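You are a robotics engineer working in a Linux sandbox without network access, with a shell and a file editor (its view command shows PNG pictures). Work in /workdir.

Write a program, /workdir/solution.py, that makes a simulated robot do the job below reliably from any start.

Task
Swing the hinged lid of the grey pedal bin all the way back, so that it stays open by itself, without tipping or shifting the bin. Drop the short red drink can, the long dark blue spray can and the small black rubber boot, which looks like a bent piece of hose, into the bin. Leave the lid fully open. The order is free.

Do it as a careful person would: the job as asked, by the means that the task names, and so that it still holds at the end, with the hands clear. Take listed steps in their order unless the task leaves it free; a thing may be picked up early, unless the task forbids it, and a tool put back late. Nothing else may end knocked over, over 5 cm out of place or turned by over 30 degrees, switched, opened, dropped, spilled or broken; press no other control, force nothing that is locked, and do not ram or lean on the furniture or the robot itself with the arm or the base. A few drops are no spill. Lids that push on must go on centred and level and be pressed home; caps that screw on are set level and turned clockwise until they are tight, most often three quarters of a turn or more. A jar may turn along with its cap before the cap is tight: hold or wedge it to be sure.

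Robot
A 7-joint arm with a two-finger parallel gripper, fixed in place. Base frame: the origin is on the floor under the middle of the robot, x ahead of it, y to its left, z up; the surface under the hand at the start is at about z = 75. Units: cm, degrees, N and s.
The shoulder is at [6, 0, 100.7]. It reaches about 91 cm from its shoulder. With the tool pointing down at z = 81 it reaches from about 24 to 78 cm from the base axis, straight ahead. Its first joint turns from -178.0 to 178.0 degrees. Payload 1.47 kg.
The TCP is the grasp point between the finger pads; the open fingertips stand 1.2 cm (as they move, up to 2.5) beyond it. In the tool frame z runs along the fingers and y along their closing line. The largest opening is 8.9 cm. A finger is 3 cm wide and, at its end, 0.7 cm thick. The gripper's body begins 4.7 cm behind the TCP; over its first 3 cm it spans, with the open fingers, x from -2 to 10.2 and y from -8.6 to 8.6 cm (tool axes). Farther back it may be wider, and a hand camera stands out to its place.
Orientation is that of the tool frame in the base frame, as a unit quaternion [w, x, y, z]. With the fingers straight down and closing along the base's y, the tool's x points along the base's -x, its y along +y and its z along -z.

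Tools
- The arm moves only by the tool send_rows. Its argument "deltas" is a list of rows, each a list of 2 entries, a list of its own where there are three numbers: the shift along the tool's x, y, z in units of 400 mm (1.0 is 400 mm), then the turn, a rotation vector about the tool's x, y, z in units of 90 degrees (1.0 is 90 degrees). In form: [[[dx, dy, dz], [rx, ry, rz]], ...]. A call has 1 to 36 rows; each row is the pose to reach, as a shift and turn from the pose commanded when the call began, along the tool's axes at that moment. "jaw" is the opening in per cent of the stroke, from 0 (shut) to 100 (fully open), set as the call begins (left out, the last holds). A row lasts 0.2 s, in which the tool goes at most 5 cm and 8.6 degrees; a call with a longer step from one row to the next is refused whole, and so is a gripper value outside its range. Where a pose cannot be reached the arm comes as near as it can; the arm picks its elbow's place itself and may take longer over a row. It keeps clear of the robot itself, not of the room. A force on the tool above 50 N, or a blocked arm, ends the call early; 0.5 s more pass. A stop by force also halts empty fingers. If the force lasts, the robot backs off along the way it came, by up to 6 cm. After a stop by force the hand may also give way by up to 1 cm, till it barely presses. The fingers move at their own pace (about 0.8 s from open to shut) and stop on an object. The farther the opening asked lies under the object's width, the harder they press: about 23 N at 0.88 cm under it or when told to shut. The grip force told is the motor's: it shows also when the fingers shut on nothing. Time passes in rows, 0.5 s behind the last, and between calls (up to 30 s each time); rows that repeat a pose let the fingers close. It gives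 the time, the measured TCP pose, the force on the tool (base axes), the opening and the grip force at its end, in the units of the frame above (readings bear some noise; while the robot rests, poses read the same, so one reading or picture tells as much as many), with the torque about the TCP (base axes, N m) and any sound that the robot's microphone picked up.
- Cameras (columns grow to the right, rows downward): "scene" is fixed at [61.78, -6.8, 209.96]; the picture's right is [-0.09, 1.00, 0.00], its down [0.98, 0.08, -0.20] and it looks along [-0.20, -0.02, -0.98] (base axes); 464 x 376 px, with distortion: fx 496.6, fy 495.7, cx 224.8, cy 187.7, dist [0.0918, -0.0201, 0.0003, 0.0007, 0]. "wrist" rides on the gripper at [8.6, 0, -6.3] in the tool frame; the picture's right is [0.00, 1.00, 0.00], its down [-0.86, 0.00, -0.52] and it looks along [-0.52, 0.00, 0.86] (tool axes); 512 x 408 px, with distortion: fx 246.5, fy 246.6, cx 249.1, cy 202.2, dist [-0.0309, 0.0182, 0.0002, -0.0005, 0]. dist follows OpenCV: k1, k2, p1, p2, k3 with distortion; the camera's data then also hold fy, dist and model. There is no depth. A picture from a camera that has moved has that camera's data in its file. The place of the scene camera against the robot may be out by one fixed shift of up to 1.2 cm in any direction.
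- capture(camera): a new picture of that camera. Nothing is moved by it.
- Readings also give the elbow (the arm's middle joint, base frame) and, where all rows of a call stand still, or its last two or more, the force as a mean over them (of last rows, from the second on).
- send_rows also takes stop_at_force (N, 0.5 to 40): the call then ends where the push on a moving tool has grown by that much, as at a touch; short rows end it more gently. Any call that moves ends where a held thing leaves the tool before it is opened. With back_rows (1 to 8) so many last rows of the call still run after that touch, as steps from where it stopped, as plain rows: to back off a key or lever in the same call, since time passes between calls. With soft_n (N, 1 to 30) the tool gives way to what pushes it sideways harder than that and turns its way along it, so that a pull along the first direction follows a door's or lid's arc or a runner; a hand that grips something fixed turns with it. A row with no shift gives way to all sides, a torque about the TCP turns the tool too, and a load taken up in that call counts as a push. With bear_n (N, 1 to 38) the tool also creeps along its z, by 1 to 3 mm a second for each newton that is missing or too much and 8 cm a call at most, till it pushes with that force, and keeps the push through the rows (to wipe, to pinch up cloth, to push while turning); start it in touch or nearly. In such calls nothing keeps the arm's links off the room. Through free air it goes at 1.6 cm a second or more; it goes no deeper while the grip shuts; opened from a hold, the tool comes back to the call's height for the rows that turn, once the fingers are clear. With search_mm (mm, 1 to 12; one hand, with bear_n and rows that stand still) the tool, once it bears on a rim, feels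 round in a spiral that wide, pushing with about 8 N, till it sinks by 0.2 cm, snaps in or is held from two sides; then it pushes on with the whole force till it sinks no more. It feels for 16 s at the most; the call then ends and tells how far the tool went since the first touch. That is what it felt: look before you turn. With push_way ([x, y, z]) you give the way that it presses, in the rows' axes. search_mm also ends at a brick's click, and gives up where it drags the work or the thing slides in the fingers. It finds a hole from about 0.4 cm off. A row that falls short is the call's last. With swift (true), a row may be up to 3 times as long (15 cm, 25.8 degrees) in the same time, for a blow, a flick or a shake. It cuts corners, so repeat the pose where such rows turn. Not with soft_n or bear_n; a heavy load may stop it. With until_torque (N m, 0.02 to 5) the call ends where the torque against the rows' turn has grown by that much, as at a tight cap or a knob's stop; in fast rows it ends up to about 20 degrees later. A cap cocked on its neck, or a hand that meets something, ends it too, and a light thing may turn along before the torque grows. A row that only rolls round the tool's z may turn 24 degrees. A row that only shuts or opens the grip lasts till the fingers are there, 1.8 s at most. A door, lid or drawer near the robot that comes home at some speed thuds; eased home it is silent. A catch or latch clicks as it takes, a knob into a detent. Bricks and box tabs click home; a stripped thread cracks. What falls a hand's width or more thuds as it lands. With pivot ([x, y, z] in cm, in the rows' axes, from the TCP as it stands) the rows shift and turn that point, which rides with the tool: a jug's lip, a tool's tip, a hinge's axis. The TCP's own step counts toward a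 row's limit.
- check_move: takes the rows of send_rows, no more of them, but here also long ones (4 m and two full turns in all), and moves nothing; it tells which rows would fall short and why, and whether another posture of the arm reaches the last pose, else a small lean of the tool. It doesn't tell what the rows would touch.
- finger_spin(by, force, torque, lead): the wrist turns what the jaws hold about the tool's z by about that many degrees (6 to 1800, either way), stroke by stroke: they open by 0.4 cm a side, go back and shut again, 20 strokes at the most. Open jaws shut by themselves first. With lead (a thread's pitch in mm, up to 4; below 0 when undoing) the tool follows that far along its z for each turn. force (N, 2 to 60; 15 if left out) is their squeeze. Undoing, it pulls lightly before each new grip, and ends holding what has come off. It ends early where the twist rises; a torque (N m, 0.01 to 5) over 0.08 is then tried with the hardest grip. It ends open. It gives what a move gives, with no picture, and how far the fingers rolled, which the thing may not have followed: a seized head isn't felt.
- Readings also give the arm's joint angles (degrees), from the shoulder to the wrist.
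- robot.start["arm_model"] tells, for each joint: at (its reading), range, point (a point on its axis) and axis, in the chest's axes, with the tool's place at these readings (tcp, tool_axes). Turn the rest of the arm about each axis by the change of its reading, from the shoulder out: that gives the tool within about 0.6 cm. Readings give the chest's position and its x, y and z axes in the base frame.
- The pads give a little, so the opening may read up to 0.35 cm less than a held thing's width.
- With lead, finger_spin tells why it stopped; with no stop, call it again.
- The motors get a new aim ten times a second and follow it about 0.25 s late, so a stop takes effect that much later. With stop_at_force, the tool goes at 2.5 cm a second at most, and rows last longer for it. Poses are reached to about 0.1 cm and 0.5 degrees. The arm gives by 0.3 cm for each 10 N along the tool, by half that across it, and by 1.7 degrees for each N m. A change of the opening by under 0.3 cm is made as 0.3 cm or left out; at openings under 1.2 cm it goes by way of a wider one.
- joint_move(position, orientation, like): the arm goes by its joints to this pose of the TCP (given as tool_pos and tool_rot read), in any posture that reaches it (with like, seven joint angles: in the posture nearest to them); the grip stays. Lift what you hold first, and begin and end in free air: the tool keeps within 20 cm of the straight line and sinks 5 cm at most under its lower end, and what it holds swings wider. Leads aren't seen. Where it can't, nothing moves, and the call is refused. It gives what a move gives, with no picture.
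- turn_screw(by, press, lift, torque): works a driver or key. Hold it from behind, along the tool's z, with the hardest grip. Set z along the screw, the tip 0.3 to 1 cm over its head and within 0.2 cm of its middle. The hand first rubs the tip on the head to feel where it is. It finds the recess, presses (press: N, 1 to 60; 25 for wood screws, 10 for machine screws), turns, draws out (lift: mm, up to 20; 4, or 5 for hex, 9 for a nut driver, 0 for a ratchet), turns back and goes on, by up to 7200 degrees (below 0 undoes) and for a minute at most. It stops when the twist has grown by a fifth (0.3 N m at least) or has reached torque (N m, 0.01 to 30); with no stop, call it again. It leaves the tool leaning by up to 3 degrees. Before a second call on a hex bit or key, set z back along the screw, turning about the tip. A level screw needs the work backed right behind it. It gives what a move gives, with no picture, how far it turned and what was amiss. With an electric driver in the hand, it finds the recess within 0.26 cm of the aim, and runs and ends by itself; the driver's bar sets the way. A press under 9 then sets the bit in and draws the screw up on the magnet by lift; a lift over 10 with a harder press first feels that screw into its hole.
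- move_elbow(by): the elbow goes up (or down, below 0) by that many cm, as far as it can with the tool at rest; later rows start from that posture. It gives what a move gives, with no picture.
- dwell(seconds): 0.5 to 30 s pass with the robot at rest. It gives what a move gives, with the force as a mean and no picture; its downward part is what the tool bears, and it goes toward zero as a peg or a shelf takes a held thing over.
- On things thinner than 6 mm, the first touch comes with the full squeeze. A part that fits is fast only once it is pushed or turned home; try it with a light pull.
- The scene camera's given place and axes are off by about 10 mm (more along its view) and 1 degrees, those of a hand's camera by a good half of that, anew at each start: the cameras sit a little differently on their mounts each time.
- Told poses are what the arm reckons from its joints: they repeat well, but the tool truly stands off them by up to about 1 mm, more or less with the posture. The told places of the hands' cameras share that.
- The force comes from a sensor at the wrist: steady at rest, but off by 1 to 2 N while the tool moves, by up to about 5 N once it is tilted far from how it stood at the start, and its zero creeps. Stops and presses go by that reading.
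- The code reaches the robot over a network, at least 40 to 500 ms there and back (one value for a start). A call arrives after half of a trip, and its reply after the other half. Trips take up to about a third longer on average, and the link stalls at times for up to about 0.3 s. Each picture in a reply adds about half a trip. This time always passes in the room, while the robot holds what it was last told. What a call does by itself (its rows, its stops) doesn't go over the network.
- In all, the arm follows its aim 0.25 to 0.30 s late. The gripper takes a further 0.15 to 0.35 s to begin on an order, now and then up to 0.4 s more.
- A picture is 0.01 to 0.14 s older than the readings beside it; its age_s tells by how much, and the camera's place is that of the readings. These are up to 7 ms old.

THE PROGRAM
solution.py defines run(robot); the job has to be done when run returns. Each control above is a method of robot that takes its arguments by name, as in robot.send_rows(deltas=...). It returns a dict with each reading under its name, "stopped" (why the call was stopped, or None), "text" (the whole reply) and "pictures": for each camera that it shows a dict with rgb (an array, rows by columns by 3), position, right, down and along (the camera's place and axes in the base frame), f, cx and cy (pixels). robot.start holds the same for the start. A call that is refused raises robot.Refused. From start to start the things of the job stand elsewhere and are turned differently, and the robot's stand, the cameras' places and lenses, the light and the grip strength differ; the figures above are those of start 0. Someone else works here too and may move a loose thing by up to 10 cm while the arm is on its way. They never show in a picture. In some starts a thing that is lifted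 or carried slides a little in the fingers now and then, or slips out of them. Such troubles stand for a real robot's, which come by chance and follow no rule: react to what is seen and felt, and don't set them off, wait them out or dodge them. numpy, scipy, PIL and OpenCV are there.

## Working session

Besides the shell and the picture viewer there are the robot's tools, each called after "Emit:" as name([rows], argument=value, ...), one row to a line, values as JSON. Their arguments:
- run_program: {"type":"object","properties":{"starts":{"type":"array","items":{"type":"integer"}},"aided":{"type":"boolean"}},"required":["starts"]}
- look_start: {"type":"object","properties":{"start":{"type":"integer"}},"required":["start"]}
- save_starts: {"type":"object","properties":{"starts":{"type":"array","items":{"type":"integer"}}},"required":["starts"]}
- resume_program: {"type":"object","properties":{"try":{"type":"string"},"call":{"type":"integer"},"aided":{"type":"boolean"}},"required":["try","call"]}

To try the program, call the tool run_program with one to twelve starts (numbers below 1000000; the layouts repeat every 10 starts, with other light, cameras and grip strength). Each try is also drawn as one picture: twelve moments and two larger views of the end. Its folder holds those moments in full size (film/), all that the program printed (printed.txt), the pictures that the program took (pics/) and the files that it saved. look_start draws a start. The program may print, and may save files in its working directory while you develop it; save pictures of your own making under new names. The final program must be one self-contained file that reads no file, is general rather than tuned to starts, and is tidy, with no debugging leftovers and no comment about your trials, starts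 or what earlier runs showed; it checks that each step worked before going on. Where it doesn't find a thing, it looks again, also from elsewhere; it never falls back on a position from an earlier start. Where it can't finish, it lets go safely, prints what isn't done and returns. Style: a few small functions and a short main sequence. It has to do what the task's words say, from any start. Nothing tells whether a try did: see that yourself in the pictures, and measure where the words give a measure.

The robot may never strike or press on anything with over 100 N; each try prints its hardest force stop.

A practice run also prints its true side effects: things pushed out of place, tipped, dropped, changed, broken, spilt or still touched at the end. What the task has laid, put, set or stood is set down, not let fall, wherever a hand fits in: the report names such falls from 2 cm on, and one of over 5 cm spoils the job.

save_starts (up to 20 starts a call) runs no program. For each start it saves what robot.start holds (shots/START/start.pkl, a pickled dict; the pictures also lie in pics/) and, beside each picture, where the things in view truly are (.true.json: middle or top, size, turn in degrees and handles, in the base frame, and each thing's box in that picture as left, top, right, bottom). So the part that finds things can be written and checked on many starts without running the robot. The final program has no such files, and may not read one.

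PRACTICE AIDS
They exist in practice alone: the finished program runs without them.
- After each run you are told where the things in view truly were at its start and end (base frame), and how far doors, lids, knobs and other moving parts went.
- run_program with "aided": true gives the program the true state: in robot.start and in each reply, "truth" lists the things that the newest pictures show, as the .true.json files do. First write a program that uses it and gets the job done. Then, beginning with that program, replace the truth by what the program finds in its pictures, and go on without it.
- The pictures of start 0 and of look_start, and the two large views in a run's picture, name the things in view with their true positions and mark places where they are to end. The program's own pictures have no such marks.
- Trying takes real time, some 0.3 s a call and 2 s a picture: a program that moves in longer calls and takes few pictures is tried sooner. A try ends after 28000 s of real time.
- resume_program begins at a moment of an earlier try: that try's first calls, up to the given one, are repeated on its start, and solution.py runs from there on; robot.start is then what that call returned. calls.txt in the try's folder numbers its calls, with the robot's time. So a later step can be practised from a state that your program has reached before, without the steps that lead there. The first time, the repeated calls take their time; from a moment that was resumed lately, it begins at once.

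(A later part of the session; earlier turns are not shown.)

```bash
cd /workdir && ls && cat dev/p1_geom.py dev/p3_motion.py
```

```text
dev
pics
runs
shots
solution.py
start0
tmp
"""Swing the pedal bin's lid open and drop the drink can, the spray can and the boot into the bin.

Units are cm, degrees and N. Poses are 4 x 4 matrices in the base frame; most helpers take stacks of them.
"""
from collections import deque, namedtuple
from contextlib import suppress

import cv2
import numpy as np
from numpy.linalg import inv, norm
from scipy import ndimage
from scipy.spatial import KDTree
from scipy.spatial.transform import Rotation

X, Y, Z = np.eye(3)
TABLE = 75.0
NEAREST, REACH = 30.0, 90.0

# The bin's frame stands on the table under its middle, with x pointing from the lid's tab to the hinge.
RIM, MOUTH, OUTER = 34.7, 11.5, 12.4
HINGE, TAB, WIDE_OPEN = (12.5, 0, 34.9), 25.7, 94.0

# A thing at rest is a tube round a spine. It is gripped at its origin, across x or turned from there by a skew.
Thing = namedtuple('Thing', 'name colour radius spine skews')
SHAPES = (Thing('drink can', 'red', 3.25, [(-2.4, 0, 0), (2.4, 0, 0)], [0, 90]),
          Thing('drink can', 'red', 3.25, [(0, 0, -2.4), (0, 0, 2.4)], [0, -45, 45, 90]),
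          Thing('boot', 'black', 1.5, [(-4.6, -3, 0), (-2.6, -0.8, 0), (0, 0, 0), (2.6, -0.8, 0), (4.6, -3, 0)],
                [0, -20, 20, -40, 40]),
          Thing('boot', 'black', 1.5, [(-4.8, 0, 0), (0, 0, 0), (2.6, 0, 1.3), (4.2, 0, 4)], [0, -20, 20]),
          Thing('spray can', 'blue', 2.8, [(-10, 0, 0), (10, 0, 0)], [0]))
Find = namedtuple('Find', 'thing pose match')
Held = namedtuple('Held', 'thing pose path')


class Trouble(Exception):
    """A step did not work."""


# ---------------------------------------------------------------- geometry

def shift(x=0, y=0, z=0):
    offset = np.stack(np.broadcast_arrays(x, y, z), -1)
    pose = np.tile(np.eye(4), offset.shape[:-1] + (1, 1))
    pose[..., :3, 3] = offset
    return pose


def turn(axis, angle):
    pose = shift(np.zeros(np.shape(angle)))
    turns = Rotation.from_rotvec(np.outer(angle, axis), degrees=True)
    pose[..., :3, :3] = turns.as_matrix().reshape(pose[..., :3, :3].shape)
    return pose


def stand(x, y, yaw=0, height=0):
    return shift(x, y, TABLE + height) @ turn(Z, yaw)


def aim(pitch):
    """The tool pointing along x, dipped by `pitch`, with its camera on top."""
    return turn(Y, pitch) @ np.array([[0, 0, 1, 0], [0, -1, 0, 0], [1, 0, 0, 0], [0, 0, 0, 1]])


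def apply(pose, points):
    return np.asarray(points) @ np.swapaxes(pose[..., :3, :3], -1, -2) + pose[..., None, :3, 3]


def twist(pose):
    """The rotation vector of a pose."""
    return Rotation.from_matrix(pose[..., :3, :3]).as_rotvec(degrees=True)


def arc(radius, height, first=0, last=360, count=48):
    angles = np.radians(np.linspace(first, last, count, endpoint=False) + (last - first) / count / 2)
    return np.column_stack([radius * np.cos(angles), radius * np.sin(angles), np.full(count, height)])


def grid(*axes):
    return np.stack(np.meshgrid(*axes, indexing='ij'), -1)


def search(score, guess, span, step):
    """Coarse-to-fine grid search for the parameters of the highest score."""
    for _ in range(3):
        trials = grid(*[g + np.arange(-s, s + d / 2, d) for g, s, d in zip(guess, span, step)]).reshape(-1, len(span))
        scores = score(*trials.T)
        guess, span, step = trials[scores.argmax()], np.minimum(span, np.multiply(step, 2 / 3)), np.divide(step, 3)
    return guess, scores.max()




# ---------------------------------------------------------------- planning

# Each joint's offset from the one before with the arm stretched upward, its axis and the range to plan in.
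OFFSETS = [(6, 0, 100.7), (0, 0, 0), (0, 0, 29.3), (5.25, 0, 0), (-7.75, 0, 34.25), (0, 0, 0), (-7.6, 0, 9.7)]
AXES = np.array([Z, Y, Z, Y, Z, Y, Z])
LOWEST, HIGHEST = np.array([[-170, -110, -150, 36, -130, -90, -170], [170, 110, 150, 168, 130, 165, 170]])
SHOULDER, FLANGE = shift(*OFFSETS[0][:2]), shift(z=14.98) @ turn(Z, 180)
MAST = (-9, 16)

# Spheres that cover the arm: link (7 is the tool), place in that link's frame, radius.
BODY = np.array([(1, 0, 6.5, 10, 5.5), (1, 0, 0, 14, 5.5), (1, 0, 0, 21, 5.3), (2, 5.25, 1, 0, 5.5), (3, 0, -7, 0, 5.2),
                 (3, -6.25, -7, 7.7, 5.2), (3, -7.75, 0, 9.7, 5), (3, -7.75, 0, 14.7, 4.8), (4, 0, -0.5, -14.5, 4.6),
                 (4, 0, -6, -7.5, 4.2), (4, 0, -5.5, 0, 5), (5, 0, 1, 0, 5), (5, -7.6, 0, -0.5, 4.6),
                 (5, -7.6, 0, 5.5, 4.3), (7, 0, 0, -14.2, 4.3), (7, 8.6, 0, -6.3, 2.5), (7, 5.4, 0, -9.2, 2)]
                + [(7, x, side * y, z, radius) for side in (-1, 1) for x, y, z, radius in
                   ((0, 2, -8.5, 4), (0, 6.5, -6.2, 2.3), (0, 5, -2, 1.7), (-0.8, 4.8, 0.5, 0.8), (0.8, 4.8, 0.5, 0.8))])
FINGERTIPS = np.array([(x, side * y, z) for x in (-1.5, 1.5) for side in (-1, 1) for y, z in ((5.2, 1.2), (4, 2), (2.2, 2.5))])
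RANDOM = np.random.default_rng(0)


def links(postures):
    """The frames of the seven links and of the tool."""
    frames = [np.eye(4)]
    for offset, axis, angle in zip(OFFSETS, AXES, np.moveaxis(postures, -1, 0)):
        frames.append(frames[-1] @ shift(*offset) @ turn(axis, angle))
    return np.stack(frames[1:] + [frames[-1] @ FLANGE], -3)


def solve(poses, postures, rounds):
    """Move each posture toward its pose with the least joint motion; also tells which ones get there."""
    for _ in range(rounds):
        frames = links(postures)
        tool, axes = frames[:, 7], np.einsum('njab,jb->nja', frames[:, :7, :3, :3], AXES)
        error = np.hstack([(poses - tool)[:, :3, 3] / 30, np.radians(twist(poses @ inv(tool)))])
        jacobian = np.dstack([np.cross(axes, (tool[:, None] - frames[:, :7])[..., :3, 3]) / 30, axes])
        size = norm(error, axis=1, keepdims=True)
        push = np.linalg.solve(jacobian.swapaxes(1, 2) @ jacobian + 1e-3 * np.eye(6), (error / np.maximum(1, size / 0.3))[..., None])
        postures = np.clip(postures + np.degrees(jacobian @ push)[..., 0], LOWEST, HIGHEST)
    return postures, size[:, 0] < 0.003


def bearing(pose):
    """The direction from the shoulder to a pose."""
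    x, y = np.moveaxis((pose - SHOULDER)[..., :2, 3], -1, 0)
    return np.degrees(np.arctan2(y, x))


def seeds(poses, swivel):
    """Rough postures for these poses, with the elbow swung aside by `swivel`."""
    postures = np.tile([0.0, -15, swivel, 100, 0, 60, 0], (len(poses), 1))
    postures[:, 0] = bearing(poses) - swivel
    postures[:, 6] = twist(inv(links(postures)[:, 7]) @ poses)[:, 2]
    return postures


def beads(thing, pose):
    """Closely spaced points along a thing's spine."""
    return apply(pose, np.linspace(thing.spine[:-1], thing.spine[1:], 2 + np.ptp(thing.spine).astype(int) // 4).reshape(-1, 3))


class Room:
    """What is known of the surroundings, and how clear of them the arm stays."""

    def __init__(self):
        self.bin, self.lid = None, 0
        self.left = deque(dict.fromkeys(thing.name for thing in SHAPES))
        self.finds, self.tried, self.target, self.held = {}, [], None, None
        self.tall = np.zeros(TOP_VIEW[::5, ::5].shape[:2], bool)

    def bin_parts(self):
        """Points on the bin's wall, on its pedal and on its lid."""
        if self.bin is None:
            return []
        wall = np.vstack([arc(radius, z) for radius in (MOUTH, OUTER) for z in np.linspace(0, RIM, 18)])
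        lid = np.vstack([arc(radius, z) - HINGE[0] * X for radius in np.linspace(2, OUTER, 6) for z in (0, 3)])
        return [apply(self.bin, wall), apply(self.bin, PEDAL_EDGES[1]),
                apply(self.bin @ shift(*HINGE) @ turn(Y, self.lid), lid)]

    def obstacles(self):
        """Points on the surfaces of all that stands on the table, and of the robot's mast."""
        parts = [arc(2.7, z, count=8) + (*MAST, 0) for z in range(75, 170, 3)]
        parts += [TOP_VIEW[::5, ::5][self.tall] + z * Z for z in (4, 8, 12)]
        for thing, pose, _ in self.finds.values():
            if thing.name != self.target:
                parts += [beads(thing, pose) + thing.radius * way for way in (X, -X, Y, -Y, Z)]
        return KDTree(np.vstack(parts + self.bin_parts()))

    def gaps(self, postures, floor=TABLE + 2):
        """The free space round each sphere of the arm and of what it holds."""
        spheres = BODY
        if self.held:
            thing, pose, _ = self.held
            spheres = np.vstack([BODY, [(7, *bead, thing.radius + 0.5) for bead in beads(thing, pose)]])
        frames = links(postures)[..., spheres[:, 0].astype(int), :3, :]
        points = np.sum(frames[..., :3] * spheres[:, None, 1:4], -1) + frames[..., 3]
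        distance = self.obstacles().query(points, distance_upper_bound=12)[0]
        return np.minimum(distance, points[..., 2] - floor) - spheres[:, 4]


def crowding(gaps, margin):
    return np.sum(np.maximum(margin - gaps, 0) ** 2, -1)


def plan(room, now, paths, penalties=0, least=0):
    """The best of several tool paths that the arm can follow with a gap of `least`, and the posture to begin it in."""
    starts = [np.tile(now, (len(paths), 1))] + [seeds(paths[:, 0], swivel) for swivel in (-60, -25, 0, 25, 60)]
    costs = np.tile(penalties + np.zeros(len(paths)), len(starts))
    paths = np.tile(paths, (len(starts), 1, 1, 1))
    track = [solve(paths[:, 0], np.vstack(starts), 25)]
    for poses in paths.swapaxes(0, 1)[1:]:
        track.append(solve(poses, track[-1][0], 4))
    postures, reached = (np.stack(part, 1) for part in zip(*track))
    gaps = room.gaps(postures, TABLE - 3).min(1)
    spare = np.minimum(postures - LOWEST, HIGHEST - postures).min(1)
    costs += crowding(gaps, 4) + crowding(spare, 12) / 20
    costs += norm(postures[:, 0, 2::2], axis=1) / 60 + norm(postures[:, 0] - now, axis=1) / 40
    costs[~reached.all(1) | (gaps.min(1) < least)] = np.inf
    if np.isinf(costs.min()):
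        raise Trouble('the arm cannot get there freely')
    return paths[costs.argmin()], postures[costs.argmin(), 0]


def route(room, start, goal):
    """The corners of a short and free way between two postures, found by narrowing down random detours."""
    def along(corners, count):
        return np.concatenate(np.linspace(corners[..., :-1, :], corners[..., 1:, :], count, axis=-2).swapaxes(0, -3), -2)

    def cost(ways):
        postures = along(ways, 12)
        steps = norm(np.diff(links(postures)[..., 7, :3, 3], axis=1), axis=-1) + norm(np.diff(postures, axis=1), axis=-1) / 4
        return np.sum(steps * (1 + crowding(room.gaps(postures[:, 1:]), 6) / 4), 1)

    way = np.array([start, goal])
    gaps = room.gaps(along(way, 40))
    if np.all(gaps > np.minimum(gaps[[0, -1]].min(0) - 0.5, 5)):
        return way
    way = np.linspace(start, goal, 4)
    for spread in np.geomspace(30, 3, 10):
        ways = np.tile(way, (120, 1, 1))
        ways[:, 1:3] = np.clip(way[1:3] + spread * RANDOM.normal(size=(120, 2, 7)), LOWEST, HIGHEST)
        way = ways[cost(ways).argsort()[:8]].mean(0)
    if np.any(room.gaps(along(way, 30)) < np.minimum(gaps[[0, -1]].min(0) - 0.5, 1.5)):
        raise Trouble('found no free way')
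    return way
```

```bash
cd /workdir && cat dev/p4_job.py
```

```text
# ---------------------------------------------------------------- moving

EMPTY = 1.0


class Arm:
    """The robot's controls and latest readings. A move that is refused or stopped raises Trouble."""

    def __init__(self, robot):
        self.robot, self.path = robot, None
        self.note(robot.start)
        self.offset, self.grey = 0, 0
        self.first_views = [View(robot.start['pictures']['wrist'], self.tool)]

    def note(self, reply):
        self.tool = shift(*reply['tool_pos'])
        self.tool[:3, :3] = Rotation.from_quat(np.roll(reply['tool_rot'], -1)).as_matrix()
        self.posture, self.force = np.array(reply['joint angles']), np.array(reply['force'])
        self.gap = reply['finger_gap']

    def call(self, control, **arguments):
        try:
            reply = getattr(self.robot, control)(**arguments)
        except self.robot.Refused as refusal:
            raise Trouble(f'refused: {refusal}') from None
        self.note(reply)
        if reply['stopped']:
            raise Trouble(reply['stopped'])

    def follow(self, poses, **options):
        """Take the tool through these poses in straight lines."""
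        rows = [np.zeros((2, 3))]
        for pose in inv(self.tool) @ poses:
            row = np.array([pose[:3, 3], twist(pose)])
            count = int(max(norm(row - rows[-1], axis=1) / (3, 7))) + 1
            rows.extend(np.linspace(rows[-1], row, count + 1)[1:])
        self.call('send_rows', deltas=(np.array(rows[1:]) / [[40], [90]]).tolist(), **options)
        if norm((self.tool - poses[-1])[:3, 3]) > 1:
            raise Trouble('the hand fell short')

    def retrace(self):
        """Go back to the start of the path that the tool is on."""
        if self.path is not None:
            nearest = norm((self.path - self.tool)[:, :3, 3], axis=1).argmin()
            self.follow(self.path[max(nearest - 1, 0)::-1])
            self.path = None

    def jaw(self, percent):
        self.follow([self.tool] * 7, jaw=percent)

    def holds(self):
        self.jaw(0)
        return self.gap > EMPTY

    def travel(self, room, goal):
        """Go to a posture by a free way, in moves that are short enough to stay on it."""
        corners = route(room, self.posture, goal)
        for start, end in zip(corners, corners[1:]):
            for posture in np.linspace(start, end, int(np.abs(end - start).max() / 45) + 2)[1:]:
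                tool = links(posture)[7]
                self.call('joint_move', position=tool[:3, 3].tolist(), like=posture.tolist(),
                          orientation=np.roll(Rotation.from_matrix(tool[:3, :3]).as_quat(), 1).tolist())
                if room.held and self.gap < EMPTY:
                    raise Trouble('it slipped out of the fingers')

    def go(self, room, pose):
        self.travel(room, plan(room, self.posture, pose[None, None], least=1.5)[1])

    def close_in(self, room, offer, look=None, least=0):
        """Go to the start of the best path on offer, correcting it after each look, and return that path."""
        for _ in range(6):
            path, posture = plan(room, self.posture, *offer(room), least)
            if np.abs(posture - self.posture).max() < 6:
                self.path = path
                return path
            self.travel(room, posture)
            if look:
                look(self, room)
        raise Trouble('it does not keep still')

    def look(self):
        """A picture from the hand with the open fingers blanked out. The first ones also calibrate the camera."""
        picture = self.robot.capture(camera='wrist')['pictures']['wrist']
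        if len(self.first_views) < 3:
            self.first_views.append(View(picture, self.tool))
            self.offset = camera_offset(self.first_views)
        view = View(picture, self.tool, self.offset, self.grey)
        for side in (-1, 1):
            view.hide(apply(self.tool, FINGER_BOX * [1, side, 1]))
        return view


# ---------------------------------------------------------------- the lid

def outlook(direction, pitch):
    """A high pose near the robot from which the hand's camera overlooks the table."""
    return SHOULDER @ turn(Z, direction) @ shift(36, 0, 126) @ aim(pitch)


def facing(x, y):
    return stand(x, y, bearing(stand(x, y)))


def find_bin(arm, room):
    """Find the shut bin and which way it faces; its lid also gives the camera's white balance."""
    middle = spot_lid(View(arm.robot.capture(camera='scene')['pictures']['scene'], arm.tool))
    directions = [0, -35, 35, -70, 70]
    if middle is not None:
        room.bin = facing(*middle)
        directions.insert(0, bearing(room.bin))
    for direction in directions:
        arm.go(room, outlook(direction, 36))
        view = arm.look()
        middle = spot_lid(view)
        if middle is not None:
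            room.bin, clarity = fit_bin(view, PEDAL_EDGES, facing(*middle), (0.6, 0.6, 90))
            if clarity > 0.4:
                arm.grey = arm.grey + grey_of(view, *middle)
                return
    raise Trouble('the bin was not found')


def swings(room):
    """Paths on which a shut fingertip's corner goes in under the lid's tab and raises it upright, and their penalties."""
    angles = np.r_[-5, -5, -5, np.arange(-4, 89, 4), 90]
    reach = TAB + np.r_[4.8, 2.4, np.zeros(len(angles) - 2)]
    corners = room.bin @ shift(*HINGE) @ turn(Y, angles) @ shift(-reach) @ turn(Y, -angles)
    yaw, pitch = grid((0, -13, 13, -26, 26), (10, 18, 26)).reshape(-1, 2).T
    hands = turn(Z, yaw) @ aim(pitch) @ shift(-1.4, -0.6 * np.sign(yaw), -2.5)
    return corners @ hands[:, None], np.abs(yaw) / 10 + pitch / 5


def look_at_band(arm, room):
    room.bin, clarity = fit_bin(arm.look(), BAND_EDGES, room.bin, (2.1, 2.1, 0))
    if clarity < 0.35:
        raise Trouble('the bin is not where it was seen')


def ease_back(arm, room):
    """Nudge the upright lid on, and tell whether its stop was felt."""
    onward, free = room.bin[:3, 0], arm.force
    for _ in range(40):
        arm.follow([shift(*0.08 * onward) @ arm.tool])
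        if (free - arm.force) @ onward > 1.2:
            return True
    return False


def check_lid(arm, room):
    """See from the front, with the hand well clear, that the lid stays up and where the bin's mouth is."""
    for back, pitch in ((14, 22), (8, 40)):
        arm.go(room, room.bin @ shift(-back, 0, 59) @ aim(pitch))
        pose, clarity = fit_bin(arm.look(), MOUTH_EDGES, room.bin, (11, 11, 0))
        if clarity > 0.55:
            room.bin = pose
            return
    room.lid = 0
    raise Trouble('the lid does not stand open')


def open_lid(arm, room):
    find_bin(arm, room)
    path = arm.close_in(room, swings, look_at_band, least=-np.inf)
    arm.jaw(0)
    arm.follow(path[:3], stop_at_force=3)
    arm.follow(path[3:], stop_at_force=5)
    room.lid, arm.path = WIDE_OPEN, None
    if not ease_back(arm, room):
        print("The lid's stop was not felt, so it may not be all the way back.")
    arm.follow([arm.tool @ shift(z=-7)])
    arm.jaw(100)


# ---------------------------------------------------------------- the things

def viewpoints(room):
    """Poses that between them show the table and the foot of the bin all round."""
    afar = [outlook(bearing(room.bin) + side + RANDOM.uniform(-8, 8), 48) for side in (45, 75, 15, -30)]
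    return afar + [facing(*room.bin[:2, 3]) @ shift(x, y, 32) @ aim(60) for y in (29, -29) for x in (-10, 8)]


def look_at_table(arm, room):
    """A picture from the hand with the bin blanked out; tall clutter in it is noted."""
    view = arm.look()
    for part in room.bin_parts():
        view.hide(part, margin=5)
    tall, seen = tall_red(view)
    room.tall[seen] = tall[seen]
    return view


def survey(arm, room, poses):
    """Tell whether the thing in turn shows where it was last seen, or else from one of these poses."""
    last = room.finds.pop(room.target, None)
    for pose in ([outlook(bearing(last.pose), 48)] if last else []) + poses:
        with suppress(Trouble):
            arm.go(room, pose)
        view = look_at_table(arm, room)
        room.finds.update({name: find for name in room.left if (find := locate(view, name))})
        if room.target in room.finds:
            return True
    return False


def look_at_target(arm, room):
    find = locate(look_at_table(arm, room), room.target, room.finds[room.target])
    if not find:
        raise Trouble('no longer where it was seen')
    room.finds[room.target] = find


def grips(room):
    """Paths down to all sound grips on the thing in turn, and their penalties; those that have failed rank lower."""
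    thing, pose, _ = room.finds[room.target]
    choices = grid((0, -0.5, 0.5), (0, 180), thing.skews, (0, -12, 12, -25, 25, -38, 38), (0, 12, 24, 35))
    slide, flip, skew, roll, dip = choices.reshape(-1, 5).T
    poses = pose @ shift(slide * thing.spine[-1][0]) @ turn(Z, flip + skew) @ turn(X, roll) @ aim(90 - dip)
    short = np.maximum((TABLE + 0.35 - apply(poses, FINGERTIPS)[..., 2].min(1)) / -poses[:, 2, 2], 0.5)
    paths = poses[:, None] @ shift(z=-short[:, None] - [13, 9.5, 6, 3, 0])
    penalties = 20 * np.abs(slide) + np.abs(skew) / 6 + np.abs(roll) / 3 + dip / 8
    for failed in room.tried:
        penalties += 8 * (norm((paths[:, -1] - failed) * [1, 1, 1, 0.2], axis=(1, 2)) < 0.5)
    return paths[short < 1.8], penalties[short < 1.8]


def pick_up(arm, room):
    """Close in on the next thing, look once more from just above it, then grip it and lift it."""
    room.target = room.left[0]
    if not survey(arm, room, viewpoints(room)):
        raise Trouble('not found on the table')
    path = arm.close_in(room, grips, look_at_target)
    thing, pose, _ = room.finds[room.target]
    room.tried.append(path[-1])
    arm.follow(path[:3], stop_at_force=4)
    look_at_target(arm, room)
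    change = (room.finds[room.target].pose - pose)[:2, 3]
    if norm(change) > 2:
        raise Trouble('it has moved')
    arm.path = shift(*change) @ path
    arm.follow(arm.path[2:], stop_at_force=4)
    arm.jaw(0)
    if abs(arm.gap - 2 * thing.radius) > 1.2:
        arm.jaw(100)
        raise Trouble('the grip missed')
    room.held = Held(thing, inv(room.tried.pop()) @ pose, arm.path)
    arm.retrace()


def drops(room):
    """Paths that lower the held thing into the middle of the bin's mouth, and their penalties."""
    thing, held, _ = room.held
    yaw, pitch, depth = grid((0, -20, 20, -40, 40), (0, 15, 30, 45, 60), (1, 4, 7)).reshape(-1, 3).T
    poses = turn(Z, yaw) @ aim(pitch)
    spine = apply(poses @ held, thing.spine)
    low, high = spine.min(1), spine.max(1)
    x, y, _ = -(low + high).T / 2
    z = RIM - depth + thing.radius - low[:, 2]
    paths = room.bin @ shift(x[:, None], y[:, None], z[:, None] + np.outer(depth + 6, [1, 0.7, 0.35, 0])) @ poses[:, None]
    return paths, np.maximum(norm((high - low)[:, :2], axis=1) - 6, 0) ** 2 / 5 + np.abs(pitch - 45) / 15 - depth


def let_go(arm, room):
    arm.jaw(100)
    room.held = None
    arm.retrace()


def drop_in(arm, room):
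    """Carry the held thing over the bin, lower it into the mouth and let go; then see that it is off the table."""
    elsewhere = []
    try:
        arm.follow(arm.close_in(room, drops, least=1), stop_at_force=4)
    except Trouble:
        if arm.holds() or norm((arm.tool - room.bin)[:2, 3]) > MOUTH:
            raise
        elsewhere = viewpoints(room)
    let_go(arm, room)
    if survey(arm, room, elsewhere):
        raise Trouble('it is still on the table')
    room.left.remove(room.target)


def free_hand(arm, room):
    """Go back the way the hand came and open it; a thing that is still held is set down where it lay."""
    with suppress(Trouble):
        arm.retrace()
    arm.path = None
    if room.held and arm.holds():
        path = arm.close_in(room, lambda room: (room.held.path[None], 0), least=-np.inf)
        with suppress(Trouble):
            arm.follow(path, stop_at_force=3)
    let_go(arm, room)


def run(robot):
    arm, room = Arm(robot), Room()
    for _ in range(20):
        try:
            free_hand(arm, room)
            if not room.lid:
                open_lid(arm, room)
            check_lid(arm, room)
            if not room.left:
                return
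            pick_up(arm, room)
            drop_in(arm, room)
        except Trouble as trouble:
            print(f'Trouble with the {room.target if room.lid else "lid"}: {trouble}.')
            room.left.rotate(-1)
    with suppress(Trouble):
        free_hand(arm, room)
    print('Not done:', ', '.join(['lid'] * (not room.lid) + list(room.left)))
```

```bash
cd /workdir && cat dev/p2_vision.py; cat dev/debug.py dev/build.sh dev/show.sh
```

```text
# ---------------------------------------------------------------- seeing

def edge(start, end, outward, count=8):
    """Pairs of points just inside and just outside a straight edge."""
    line = np.linspace(start, end, count)
    return np.array([line - outward, line + outward])


def mirrored(*edges):
    half = np.concatenate(edges, 1)
    return np.concatenate([half, half * [1, -1, 1]], 1)


# Outlines as pairs of points. The first of each pair is darker; for the lid it is less warm in colour.
FINGER_EDGES = mirrored(edge((1.5, 5.27, -2.4), (1.5, 5.18, 0.9), 0.06 * Y, 12),
                        edge((1.5, 4.65, 1.07), (1.5, 5.1, 1.07), 0.07 * Z, 6),
                        edge((1.2, 4.45, 1), (-1.1, 4.45, 1), 0.1 * Z, 12),
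                        edge((-1.26, 4.45, 0.8), (-1.4, 4.45, -2.2), -0.15 * X, 12))
FINGER_BOX = grid([-1.9, 1.9], [4.1, 6, 8, 10, 13], [-4.5, -2, 1.4]).reshape(-1, 3)
LID_EDGES = np.array([arc(OUTER - 0.6, RIM + 1.2), arc(OUTER + 0.6, RIM + 1.2)])
LID_FACE = np.vstack([arc(radius, RIM + 2, count=2 * radius) for radius in (3, 6, 9)])
MOUTH_EDGES = np.array([arc(MOUTH - 0.25, RIM), arc(MOUTH + 0.25, RIM)])
PEDAL_EDGES = mirrored(edge((-17.4, 0.3, 3.8), (-17.4, 3.8, 3.8), -0.5 * X, 6),
                       edge((-13.3, 4.7, 3.8), (-16.7, 4.7, 3.8), 0.5 * Y, 6))
BAND_EDGES = mirrored(*[np.array([arc(12.3, z + d, 118, 156, 12), arc(12.3, z - d, 118, 156, 12)])
                        for z, d in ((RIM, -0.25), (RIM - 0.87, 0.25))])
CELL, MATCH, WIDEST = 0.4, 0.53, 1.6
TOP_VIEW = grid(np.arange(-40, REACH + 15, CELL), np.arange(-REACH - 15, REACH + 15, CELL), [TABLE])[:, :, 0]


class View:
    """A picture as maps of lightness, redness and warmth, to be read at places in the room."""

    def __init__(self, picture, tool, offset=0, grey=0):
        self.lens, self.tool = picture, tool
        self.axes = np.column_stack([picture[name] for name in ('right', 'down', 'along')])
        self.eye = picture['position'] + tool[:3, :3] @ (offset + np.zeros(3))
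        self.colours = np.log(cv2.GaussianBlur(np.float32(picture['rgb']), (0, 0), 1) + 4.0) - grey
        r, g, b = np.moveaxis(self.colours, -1, 0)
        self.light, self.red, self.warm = (r + g + b) / 3, r - 1.5 * g + 0.5 * b, r - b

    def pixels(self, points):
        local = (points - self.eye) @ self.axes
        x, y = np.moveaxis(np.clip(local[..., :2] / np.maximum(local[..., 2:], 1e-3), -WIDEST, WIDEST), -1, 0)
        lens, rr = self.lens, x * x + y * y
        k1, k2, p1, p2, k3 = lens.get('dist', np.zeros(5))
        gain = 1 + rr * (k1 + rr * (k2 + rr * k3)) + 2 * (p1 * y + p2 * x)
        return np.array([lens['cy'] + lens.get('fy', lens['f']) * (y * gain + p1 * rr),
                         lens['cx'] + lens['f'] * (x * gain + p2 * rr)])

    def read(self, image, points):
        """The map's values at these points; NaN where they are out of sight."""
        return ndimage.map_coordinates(image, self.pixels(points), order=1, cval=np.nan)

    def contrast(self, image, poses, edges, full=0.4):
        """How clearly an outline shows at each pose, from -1 to 1."""
        inside, outside = (self.read(image, apply(poses, side)) for side in edges)
        return np.nan_to_num(np.tanh((outside - inside) / full)).mean(-1)

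    def hide(self, points, margin=0):
        """Blank out the convex body that these points lie on, and `margin` pixels round it."""
        local = (points - self.eye) @ self.axes
        points = points[np.abs(local[:, :2]).max(1) < WIDEST * local[:, 2]]
        if len(points):
            hull = cv2.convexHull(np.int32(self.pixels(points)[::-1].T))
            covered = cv2.fillConvexPoly(np.zeros(self.light.shape, np.uint8), hull, 1)
            for image in (self.colours, self.light, self.red, self.warm):
                image[cv2.dilate(covered, None, iterations=margin) > 0] = np.nan


def camera_offset(views):
    """How far the hand's camera sits from its told place, going by the open fingers in its pictures."""
    def score(x, y, z):
        return sum(view.contrast(view.light, view.tool @ shift(-x, -y, -z), FINGER_EDGES) for view in views)
    return search(score, (0, 0, 0), (1.4, 1.2, 1.8), (0.1, 0.1, 0.15))[0]


def spot_lid(view):
    """The middle of the shut lid, a grey disc on a browner ground, or None."""
    def score(x, y):
        face = view.read(view.warm, apply(stand(x, y), LID_FACE))
        grey = np.mean(face < np.nanmedian(view.warm) - 0.06, axis=-1)
        return grey * view.contrast(view.warm, stand(x, y), LID_EDGES, 0.08)
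    middle, best = search(score, (40, 0), (50, 85), (1, 1))
    return middle if best > 0.66 else None


def grey_of(view, x, y):
    """The colour that the grey lid has in this picture."""
    patch = apply(stand(x, y), LID_FACE)
    return np.nanmedian([view.read(view.colours[..., c], patch) for c in range(3)], axis=1)


def fit_bin(view, edges, guess, span):
    """The bin's pose near a guess, going by one of its outlines, and how clearly that shows."""
    def score(x, y, yaw):
        return view.contrast(view.light, guess @ shift(x, y) @ turn(Z, yaw), edges)
    (x, y, yaw), clarity = search(score, (0, 0, 0), span, (0.3, 0.3, 3))
    return guess @ shift(x, y) @ turn(Z, yaw), clarity


def colour_mask(view, colour, points):
    """Which points of a top view have a thing's colour, and which are in sight."""
    light, red, warm = (view.read(image, points) for image in (view.light, view.red, view.warm))
    seen = np.isfinite(light)
    if colour == 'red':
        mask = red > 0.33
    elif colour == 'blue':
        mask = ndimage.binary_closing(warm < -0.04, iterations=2)
    else:
        glow = light + warm / 2
        brightest = ndimage.maximum_filter(np.where(seen, glow, -np.inf), 17)
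        ground = ndimage.minimum_filter(np.where(seen, brightest, np.inf), 17)
        mask = (glow < ground - 0.5) & (warm > -0.04) & (warm < 0.55)
    return ndimage.binary_opening(mask), seen


def silhouette(thing, poses, eye, points):
    """For each pose of the thing, which of the lines of sight to these points meet its mantle."""
    rays = (points - eye) / norm(points - eye, axis=-1, keepdims=True)
    spine, hits = np.moveaxis(apply(poses, thing.spine) - eye, 1, 0), False
    for a, b in zip(spine, spine[1:]):
        length = norm(b[0] - a[0])
        axis, middle = (b - a) / length, (a + b) / 2
        slope, start = axis @ rays.T, np.sum(axis * middle, 1, keepdims=True)
        across, nearest = 1 - slope ** 2, middle @ rays.T - slope * start
        depth = nearest ** 2 - across * (np.sum(middle ** 2, 1, keepdims=True) - start ** 2 - thing.radius ** 2)
        along = slope * (nearest - np.sqrt(np.abs(depth))) / (across + 1e-9) - start
        hits = hits | ((depth > 0) & (np.abs(along) < length / 2 + 0.1))
    return hits


def fit_thing(view, thing, points, blob, last):
    """The pose in which the thing best covers a blob of its colour; poses far from its last one count for less."""
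    middle, length = points[blob].mean(0), norm(thing.spine, axis=1).max()
    span = max(2, length // 2)
    near = blob | (norm(points - middle, axis=1) < length + thing.radius + span)
    points, blob = points[near], blob[near]

    def score(x, y, yaw):
        poses = stand(x, y, yaw, thing.radius)
        hits = silhouette(thing, poses, view.eye, points)
        doubt = norm((poses - last.pose)[:, :2, 3], axis=1) / 50 if last else 0
        return (hits & blob).sum(1) / (hits | blob).sum(1) - doubt
    (x, y, yaw), match = search(score, (*middle[:2], 0), (span, span, 180 if len(thing.spine) > 2 else 90), (1, 1, 15))
    return Find(thing, stand(x, y, yaw, thing.radius), match)


def blobs(view, thing):
    """The points in sight, and a mask over them for each patch of the thing's colour and size within reach."""
    points = TOP_VIEW + thing.radius * Z
    mask, seen = colour_mask(view, thing.colour, points)
    points, labels = points[seen], ndimage.label(mask)[0][seen]
    size = 2 * thing.radius * norm(np.diff(thing.spine, axis=0), axis=1).sum() / CELL ** 2
    areas = np.bincount(labels)
    for label in np.flatnonzero((areas > 0.4 * size) & (areas < 4 * size)):
        if NEAREST < norm(points[labels == label, :2].mean(0)) < REACH:
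            yield points, labels == label


def locate(view, name, last=None):
    """The best match for a thing, or None."""
    finds = [fit_thing(view, thing, *blob, last) for thing in SHAPES if thing.name == name for blob in blobs(view, thing)]
    return max((find for find in finds if find.match > MATCH), key=lambda find: find.match, default=None)


def tall_red(view):
    """Where a top view shows something red that is too tall and wide for the drink can, and what is in sight."""
    low, high = (view.read(view.red, TOP_VIEW[::5, ::5] + height * Z) for height in (3, 11))
    labels = ndimage.label((low > 0.3) & (high > 0.3), np.ones((3, 3)))[0]
    return (labels > 0) & (np.bincount(labels.ravel())[labels] > 18), np.isfinite(low + high)


# ---------------------------------------------------------------- DEBUG (development only)
import pickle, time, sys
np.set_printoptions(precision=2, suppress=True, linewidth=200)
_S = {'n': 0, 'truth': {}}
import builtins
def print(*a):
    with open('log.txt', 'a') as f: builtins.print(*a, file=f)
    if str(a[0]).startswith(('Trouble', 'Not done', 'The lid')): builtins.print(str(' '.join(map(str, a)))[:110])
_KNOWN = ('clock','tool_pos','tool_rot','force','ft_torque','finger_gap','grasp_force','joint angles','elbow','chest position','chest axes','mean force',"joints allow a turn about the tool's z of")
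class _Spy:
    def __init__(s, robot): s._r = robot; s.start = robot.start; s.Refused = robot.Refused
    def __getattr__(s, name):
        def f(**kw):
            try: r = getattr(s._r, name)(**kw)
            except s.Refused as e:
                print('   REFUSED', name, kw, e); raise
            tr = r.get('truth'); tr = tr if isinstance(tr, list) else []
            for t in tr: _S['truth'][t['name']] = t
            if name == 'capture':
                _S['n'] += 1; arm = _S['arm']; fr = sys._getframe(2).f_code.co_name
                pickle.dump({'pic': r['pictures'][kw['camera']], 'truth': tr, 'tool': arm.tool, 'offset': arm.offset, 'grey': arm.grey, 'gap': arm.gap,
                             'bin': _S['room'].bin, 'held': _S['room'].held and _S['room'].held.pose}, open(f"snap_{_S['n']:02d}_{kw['camera']}_{fr}.pkl", 'wb'))
                print(f"   cap {_S['n']} {kw['camera']} {fr}", [(t['name'][:5], t.get('centre', t.get('top')), t.get('now', t.get('yaw')), t.get('tilt')) for t in tr])
            else:
                extra = [l for l in r['text'].split('\n') if l.split(':')[0] not in _KNOWN and l.strip()]
                q = np.array(r['joint angles'])
                dev = f" dq={np.abs(q - kw['like']).max():.1f}" if 'like' in kw else ''
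                if not (name == 'dwell' or (name == 'send_rows' and len(kw['deltas']) == 1)) or extra:
                    print(f"   {name[:5]} t={r['clock']:.1f} p={np.array(r['tool_pos']).round(1)} q={q.round().astype(int)}{dev} F={r['force']} T={r['ft_torque']} gap={r['finger_gap']} stop={r['stopped']}", extra or '')
                elif name == 'dwell': print('   dwell', r['tool_pos'], r['force'])
            return r
        return f
def _wrap(name, show):
    f = globals()[name]
    def g(*a, **k):
        t0 = time.process_time(); r = f(*a, **k); print(f' {name} {time.process_time() - t0:.1f}s', show(r, *a)); return r
    globals()[name] = g
def _p(P): return np.r_[P[:3, 3], np.degrees(np.arctan2(P[1, 0], P[0, 0]))].round(2)
_wrap('locate', lambda r, v, t, *a: (t, r and (_p(r.pose), round(float(r.match), 2), 'shape', SHAPES.index(r.thing))))
_wrap('fit_bin', lambda r, *a: (_p(r[0]), round(float(r[1]), 2)))
_wrap('spot_lid', lambda r, *a: r)
_wrap('camera_offset', lambda r, *a: r)
_wrap('plan', lambda r, room, *a: (r[0][-1][:3, 3], 'z', r[0][-1][:3, 2], 'x', r[0][-1][:3, 0], r[1].round()))
_wrap('route', lambda r, room, *a: (len(r), 'gap', room.gaps(np.concatenate([np.linspace(a, b, 20) for a, b in zip(r, r[1:])])).min().round(1)))
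_run, _ai, _ri = run, Arm.__init__, Room.__init__
def _a(s, robot): _ai(s, robot); _S.setdefault('arm', s)
def _r(s): _ri(s); _S['room'] = s
Arm.__init__, Room.__init__ = _a, _r
def run(robot):
    _run(_Spy(robot))
#!/bin/sh
cd /workdir
cat dev/p1_geom.py dev/p2_vision.py dev/p3_motion.py dev/p4_job.py > tmp/clean.py
if [ "$1" = debug ]; then cat tmp/clean.py dev/debug.py > solution.py; else cp tmp/clean.py solution.py; fi
python3 -c "import solution"; rm -rf __pycache__
#!/bin/sh
# compact view of a log on stdin
grep -v "^ route\|^ fit_bin\|check_lid" | sed "s/T=\[[^]]*\]//; s/F=\[[^]]*\]//; s/('\(pedal\|waste\|casin\|switc\|basin\|wire \)[^)]*),\? \?//g; s/array//g; s/stop=None//; s/  */ /g; s/the held thing left the tool.*/LEFT/" | cut -c1-${1:-170}
```

```bash
cd /workdir && ls runs/014_start34 | head -80; grep -n "Trouble" runs/014_start34/log.txt | head; n=$(grep -n "Trouble" runs/014_start34/log.txt | head -1 | cut -d: -f1); sed -n "$((n-8)),$((n+45))p" runs/014_start34/log.txt | dev/show.sh 190
```

```text
calls.txt
film
film.png
log.txt
pics
printed.txt
snap_01_scene_open_lid.pkl
snap_02_wrist_find_bin.pkl
snap_03_wrist_look_at_band.pkl
snap_04_wrist_check_lid.pkl
snap_05_wrist_look_at_table.pkl
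snap_06_wrist_look_at_table.pkl
snap_07_wrist_look_at_table.pkl
snap_08_wrist_look_at_table.pkl
snap_09_wrist_check_lid.pkl
snap_10_wrist_look_at_table.pkl
snap_11_wrist_look_at_table.pkl
snap_12_wrist_look_at_table.pkl
snap_13_wrist_check_lid.pkl
snap_14_wrist_look_at_table.pkl
snap_15_wrist_look_at_table.pkl
snap_16_wrist_look_at_table.pkl
snap_17_wrist_look_at_table.pkl
snap_18_wrist_check_lid.pkl
snap_19_wrist_look_at_table.pkl
snap_20_wrist_check_lid.pkl
snap_21_wrist_look_at_table.pkl
snap_22_wrist_check_lid.pkl
snap_23_wrist_look_at_table.pkl
snap_24_wrist_check_lid.pkl
snap_25_wrist_look_at_table.pkl
snap_26_wrist_check_lid.pkl
snap_27_wrist_look_at_table.pkl
snap_28_wrist_check_lid.pkl
snap_29_wrist_look_at_table.pkl
snap_30_wrist_check_lid.pkl
snap_31_wrist_look_at_table.pkl
snap_32_wrist_check_lid.pkl
snap_33_wrist_look_at_table.pkl
snap_34_wrist_check_lid.pkl
snap_35_wrist_look_at_table.pkl
snap_36_wrist_look_at_table.pkl
snap_37_wrist_check_lid.pkl
snap_38_wrist_look_at_table.pkl
snap_39_wrist_check_lid.pkl
snap_40_wrist_look_at_table.pkl
snap_41_wrist_check_lid.pkl
snap_42_wrist_look_at_table.pkl
snap_43_wrist_check_lid.pkl
snap_44_wrist_look_at_table.pkl
snap_45_wrist_check_lid.pkl
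snap_46_wrist_look_at_table.pkl
snap_47_wrist_check_lid.pkl
snap_48_wrist_look_at_table.pkl
snap_49_wrist_check_lid.pkl
snap_50_wrist_look_at_table.pkl
snap_51_wrist_check_lid.pkl
snap_52_wrist_look_at_table.pkl
solution.py
109:Trouble with the boot: the held thing left the tool; the commanded pose is now the measured one.
167:Trouble with the boot: the arm cannot get there freely.
179:Trouble with the boot: the arm cannot get there freely.
191:Trouble with the boot: the arm cannot get there freely.
203:Trouble with the boot: the arm cannot get there freely.
215:Trouble with the boot: the arm cannot get there freely.
227:Trouble with the boot: the arm cannot get there freely.
239:Trouble with the boot: the arm cannot get there freely.
251:Trouble with the boot: the arm cannot get there freely.
271:Trouble with the boot: the arm cannot get there freely.
 send_ t=152.0 p=[ 61.3 -21.1 77.8] q=[-20 37 -2 98 2 45 58] gap=8.83 
 send_ t=154.9 p=[ 61.2 -21. 78. ] q=[-20 36 -2 98 2 45 58] gap=2.64 
 send_ t=156.8 p=[ 61.2 -21.1 90.7] q=[-19 26 -3 92 1 62 58] gap=2.64 
 plan 0.4s (([ 25.97, -56.46, 111.41]), 'z', ([ 0.31, -0.64, -0.71]), 'x', ([ 0.31, -0.64, 0.71]), ([-44., -7., -26., 104., 4., 38., -9.]))
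 joint t=160.3 p=[ 52.1 -32.5 105.9] q=[-19 9 -16 94 -2 67 29] dq=0.3 gap=2.64 
 joint t=161.9 p=[ 40.2 -44.2 120.4] q=[-28 -4 -24 93 2 62 2] dq=3.5 gap=0.0 stop=LEFT
 send_ t=164.0 p=[ 40.5 -44. 120.2] q=[-28 -4 -24 93 2 62 2] gap=0.0 
Trouble with the boot: LEFT
 send_ t=166.1 p=[ 40.5 -44. 120.2] q=[-28 -4 -24 93 2 62 2] gap=0.0 
 send_ t=169.1 p=[ 40.5 -44. 120.2] q=[-28 -4 -24 93 2 62 2] gap=8.88 
 plan 0.0s (([ 18.41, -46.89, 134. ]), 'z', ([ 0.67, -0.64, -0.37]), 'x', ([ 0.27, -0.26, 0.93]), ([-20., -44., -42., 115., -5., 35., -25.]))
 joint t=171.0 p=[ 18.4 -46.8 134.1] q=[-20 -44 -42 115 -4 35 -25] dq=0.5 gap=8.88 
 plan 0.0s (([ 30.24, -26.62, 126. ]), 'z', ([ 0.45, -0.49, -0.74]), 'x', ([ 0.5 , -0.55, 0.67]), ([-12., -51., -16., 124., -29., 67., 23.]))
 joint t=172.6 p=[ 27.8 -35.8 130. ] q=[-17 -48 -29 119 -16 51 -1] dq=0.6 gap=8.88 
 joint t=174.1 p=[ 30.2 -26.6 126. ] q=[-13 -51 -16 124 -28 66 22] dq=1.4 gap=8.88 
 cap 14 wrist look_at_table [('drink', [29.2, -61.4, 80.6], -84.0, 0), ('bent ', [51.4, -63.0, 76.4], 88.0, 169), ('spray', [58.1, -57.2, 77.8], 136.0, 0)]
 locate 0.5s ('spray can', (([ 58.56, -57.55, 77.8 , -45. ]), 0.86, 'shape', 4))
 locate 0.2s ('boot', (([ 52.64, -63.04, 76.5 , 90. ]), 0.71, 'shape', 3))
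 plan 0.2s (([ 61.79, -60.52, 78.65]), 'z', ([ 0.29, -0.53, -0.8 ]), 'x', ([ 0.66, -0.49, 0.56]), ([ -9., 51., -46., 86., 44., 24., -26.]))
 joint t=176.9 p=[ 45.6 -33.4 117.5] q=[-12 -17 -25 111 -4 52 6] dq=0.5 gap=8.88 
 joint t=178.6 p=[ 55.2 -43.9 104.2] q=[-11 17 -35 98 20 38 -10] dq=0.9 gap=8.88 
 joint t=180.1 p=[ 58.1 -53.6 89.1] q=[ -9 51 -45 86 44 23 -26] dq=0.3 gap=8.88 
 cap 15 wrist look_at_table [('drink', [29.2, -61.4, 80.6], -84.0, 0), ('bent ', [51.4, -63.0, 76.4], 88.0, 169), ('spray', [58.1, -57.2, 77.8], 136.0, 0), ('steel', [65.8, -94.0, 75.3], -13
 locate 0.4s ('spray can', (([ 58.29, -57.48, 77.8 , -45. ]), 0.91, 'shape', 4))
 plan 0.2s (([ 61.52, -60.46, 78.65]), 'z', ([ 0.29, -0.53, -0.8 ]), 'x', ([ 0.66, -0.49, 0.56]), ([ -9., 51., -45., 86., 44., 23., -27.]))
 send_ t=184.7 p=[ 59.8 -57.3 83.5] q=[-18 62 -40 73 45 23 -25] gap=8.88 
 cap 16 wrist look_at_table [('drink', [29.2, -61.4, 80.6], -84.0, 0), ('bent ', [51.4, -63.0, 76.4], 88.0, 169), ('spray', [58.1, -57.2, 77.8], 136.0, 0), ('steel', [65.8, -94.0, 75.3], -13
 locate 0.3s ('spray can', (([ 58.06, -57.13, 77.8 , -45. ]), 0.92, 'shape', 4))
 send_ t=188.5 p=[ 61.3 -60.2 78.7] q=[-25 74 -39 57 43 25 -20] gap=8.88 
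 send_ t=191.2 p=[ 61.3 -60.2 78.6] q=[-25 74 -39 57 43 25 -20] gap=5.69 
 send_ t=193.7 p=[ 57.6 -53.2 89.1] q=[ -9 50 -45 88 43 22 -26] gap=5.69 
 plan 0.2s (([ 29.31, -58.3 , 117.79]), 'z', ([ 0.44, -0.9 , 0. ]), 'x', ([0., 0., 1.]), ([ -7., -6., -62., 117., -13., -24., 6.]))
 joint t=197.2 p=[ 59. -51.4 108.3] q=[ -4 30 -42 98 37 0 -13] dq=0.4 gap=5.64 
 joint t=198.5 p=[ 54.7 -46.2 125.6] q=[ 2 9 -40 110 31 -24 1] dq=0.6 gap=5.64 
 joint t=199.8 p=[ 38.6 -50.8 137.6] q=[ -4 -9 -47 115 9 -29 0] dq=4.5 gap=5.59 
 joint t=201.2 p=[ 29.4 -58.3 130.7] q=[ -3 -6 -65 117 -10 -24 4] dq=3.7 gap=5.59 
 plan 0.2s (([ 29.31, -58.3 , 117.79]), 'z', ([ 0.44, -0.9 , 0. ]), 'x', ([0., 0., 1.]), ([ -4., -7., -64., 117., -10., -24., 3.]))
 send_ t=208.2 p=[ 29.2 -58.2 117.9] q=[-14 15 -67 127 -22 -49 29] gap=5.59 
 send_ t=210.9 p=[ 29.2 -58.2 117.9] q=[-14 15 -67 127 -22 -49 29] gap=8.88 ['heard: thud']
 send_ t=212.9 p=[ 29.4 -58.3 130.9] q=[ -5 -6 -64 117 -11 -24 5] gap=8.88 
 plan 0.0s (([ 30.25, -26.61, 126. ]), 'z', ([ 0.45, -0.49, -0.74]), 'x', ([ 0.5 , -0.55, 0.67]), ([-12., -51., -16., 124., -29., 67., 23.]))
 joint t=214.6 p=[ 36.4 -50.3 127. ] q=[ -8 -21 -47 119 -16 6 10] dq=1.2 gap=8.88 
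 joint t=216.2 p=[ 37.2 -37.9 126.3] q=[-11 -36 -31 121 -22 36 16] dq=1.5 gap=8.88 
 joint t=217.7 p=[ 30.3 -26.6 126. ] q=[-13 -51 -16 124 -28 66 22] dq=1.4 gap=8.88 
 cap 17 wrist look_at_table [('drink', [28.6, -64.1, 80.5], -84.0, 13), ('bent ', [51.4, -63.0, 76.4], 88.0, 169), ('spray', [30.2, -59.3, 87.5], 117.0, 56)]
 locate 0.0s ('spray can', None)
```

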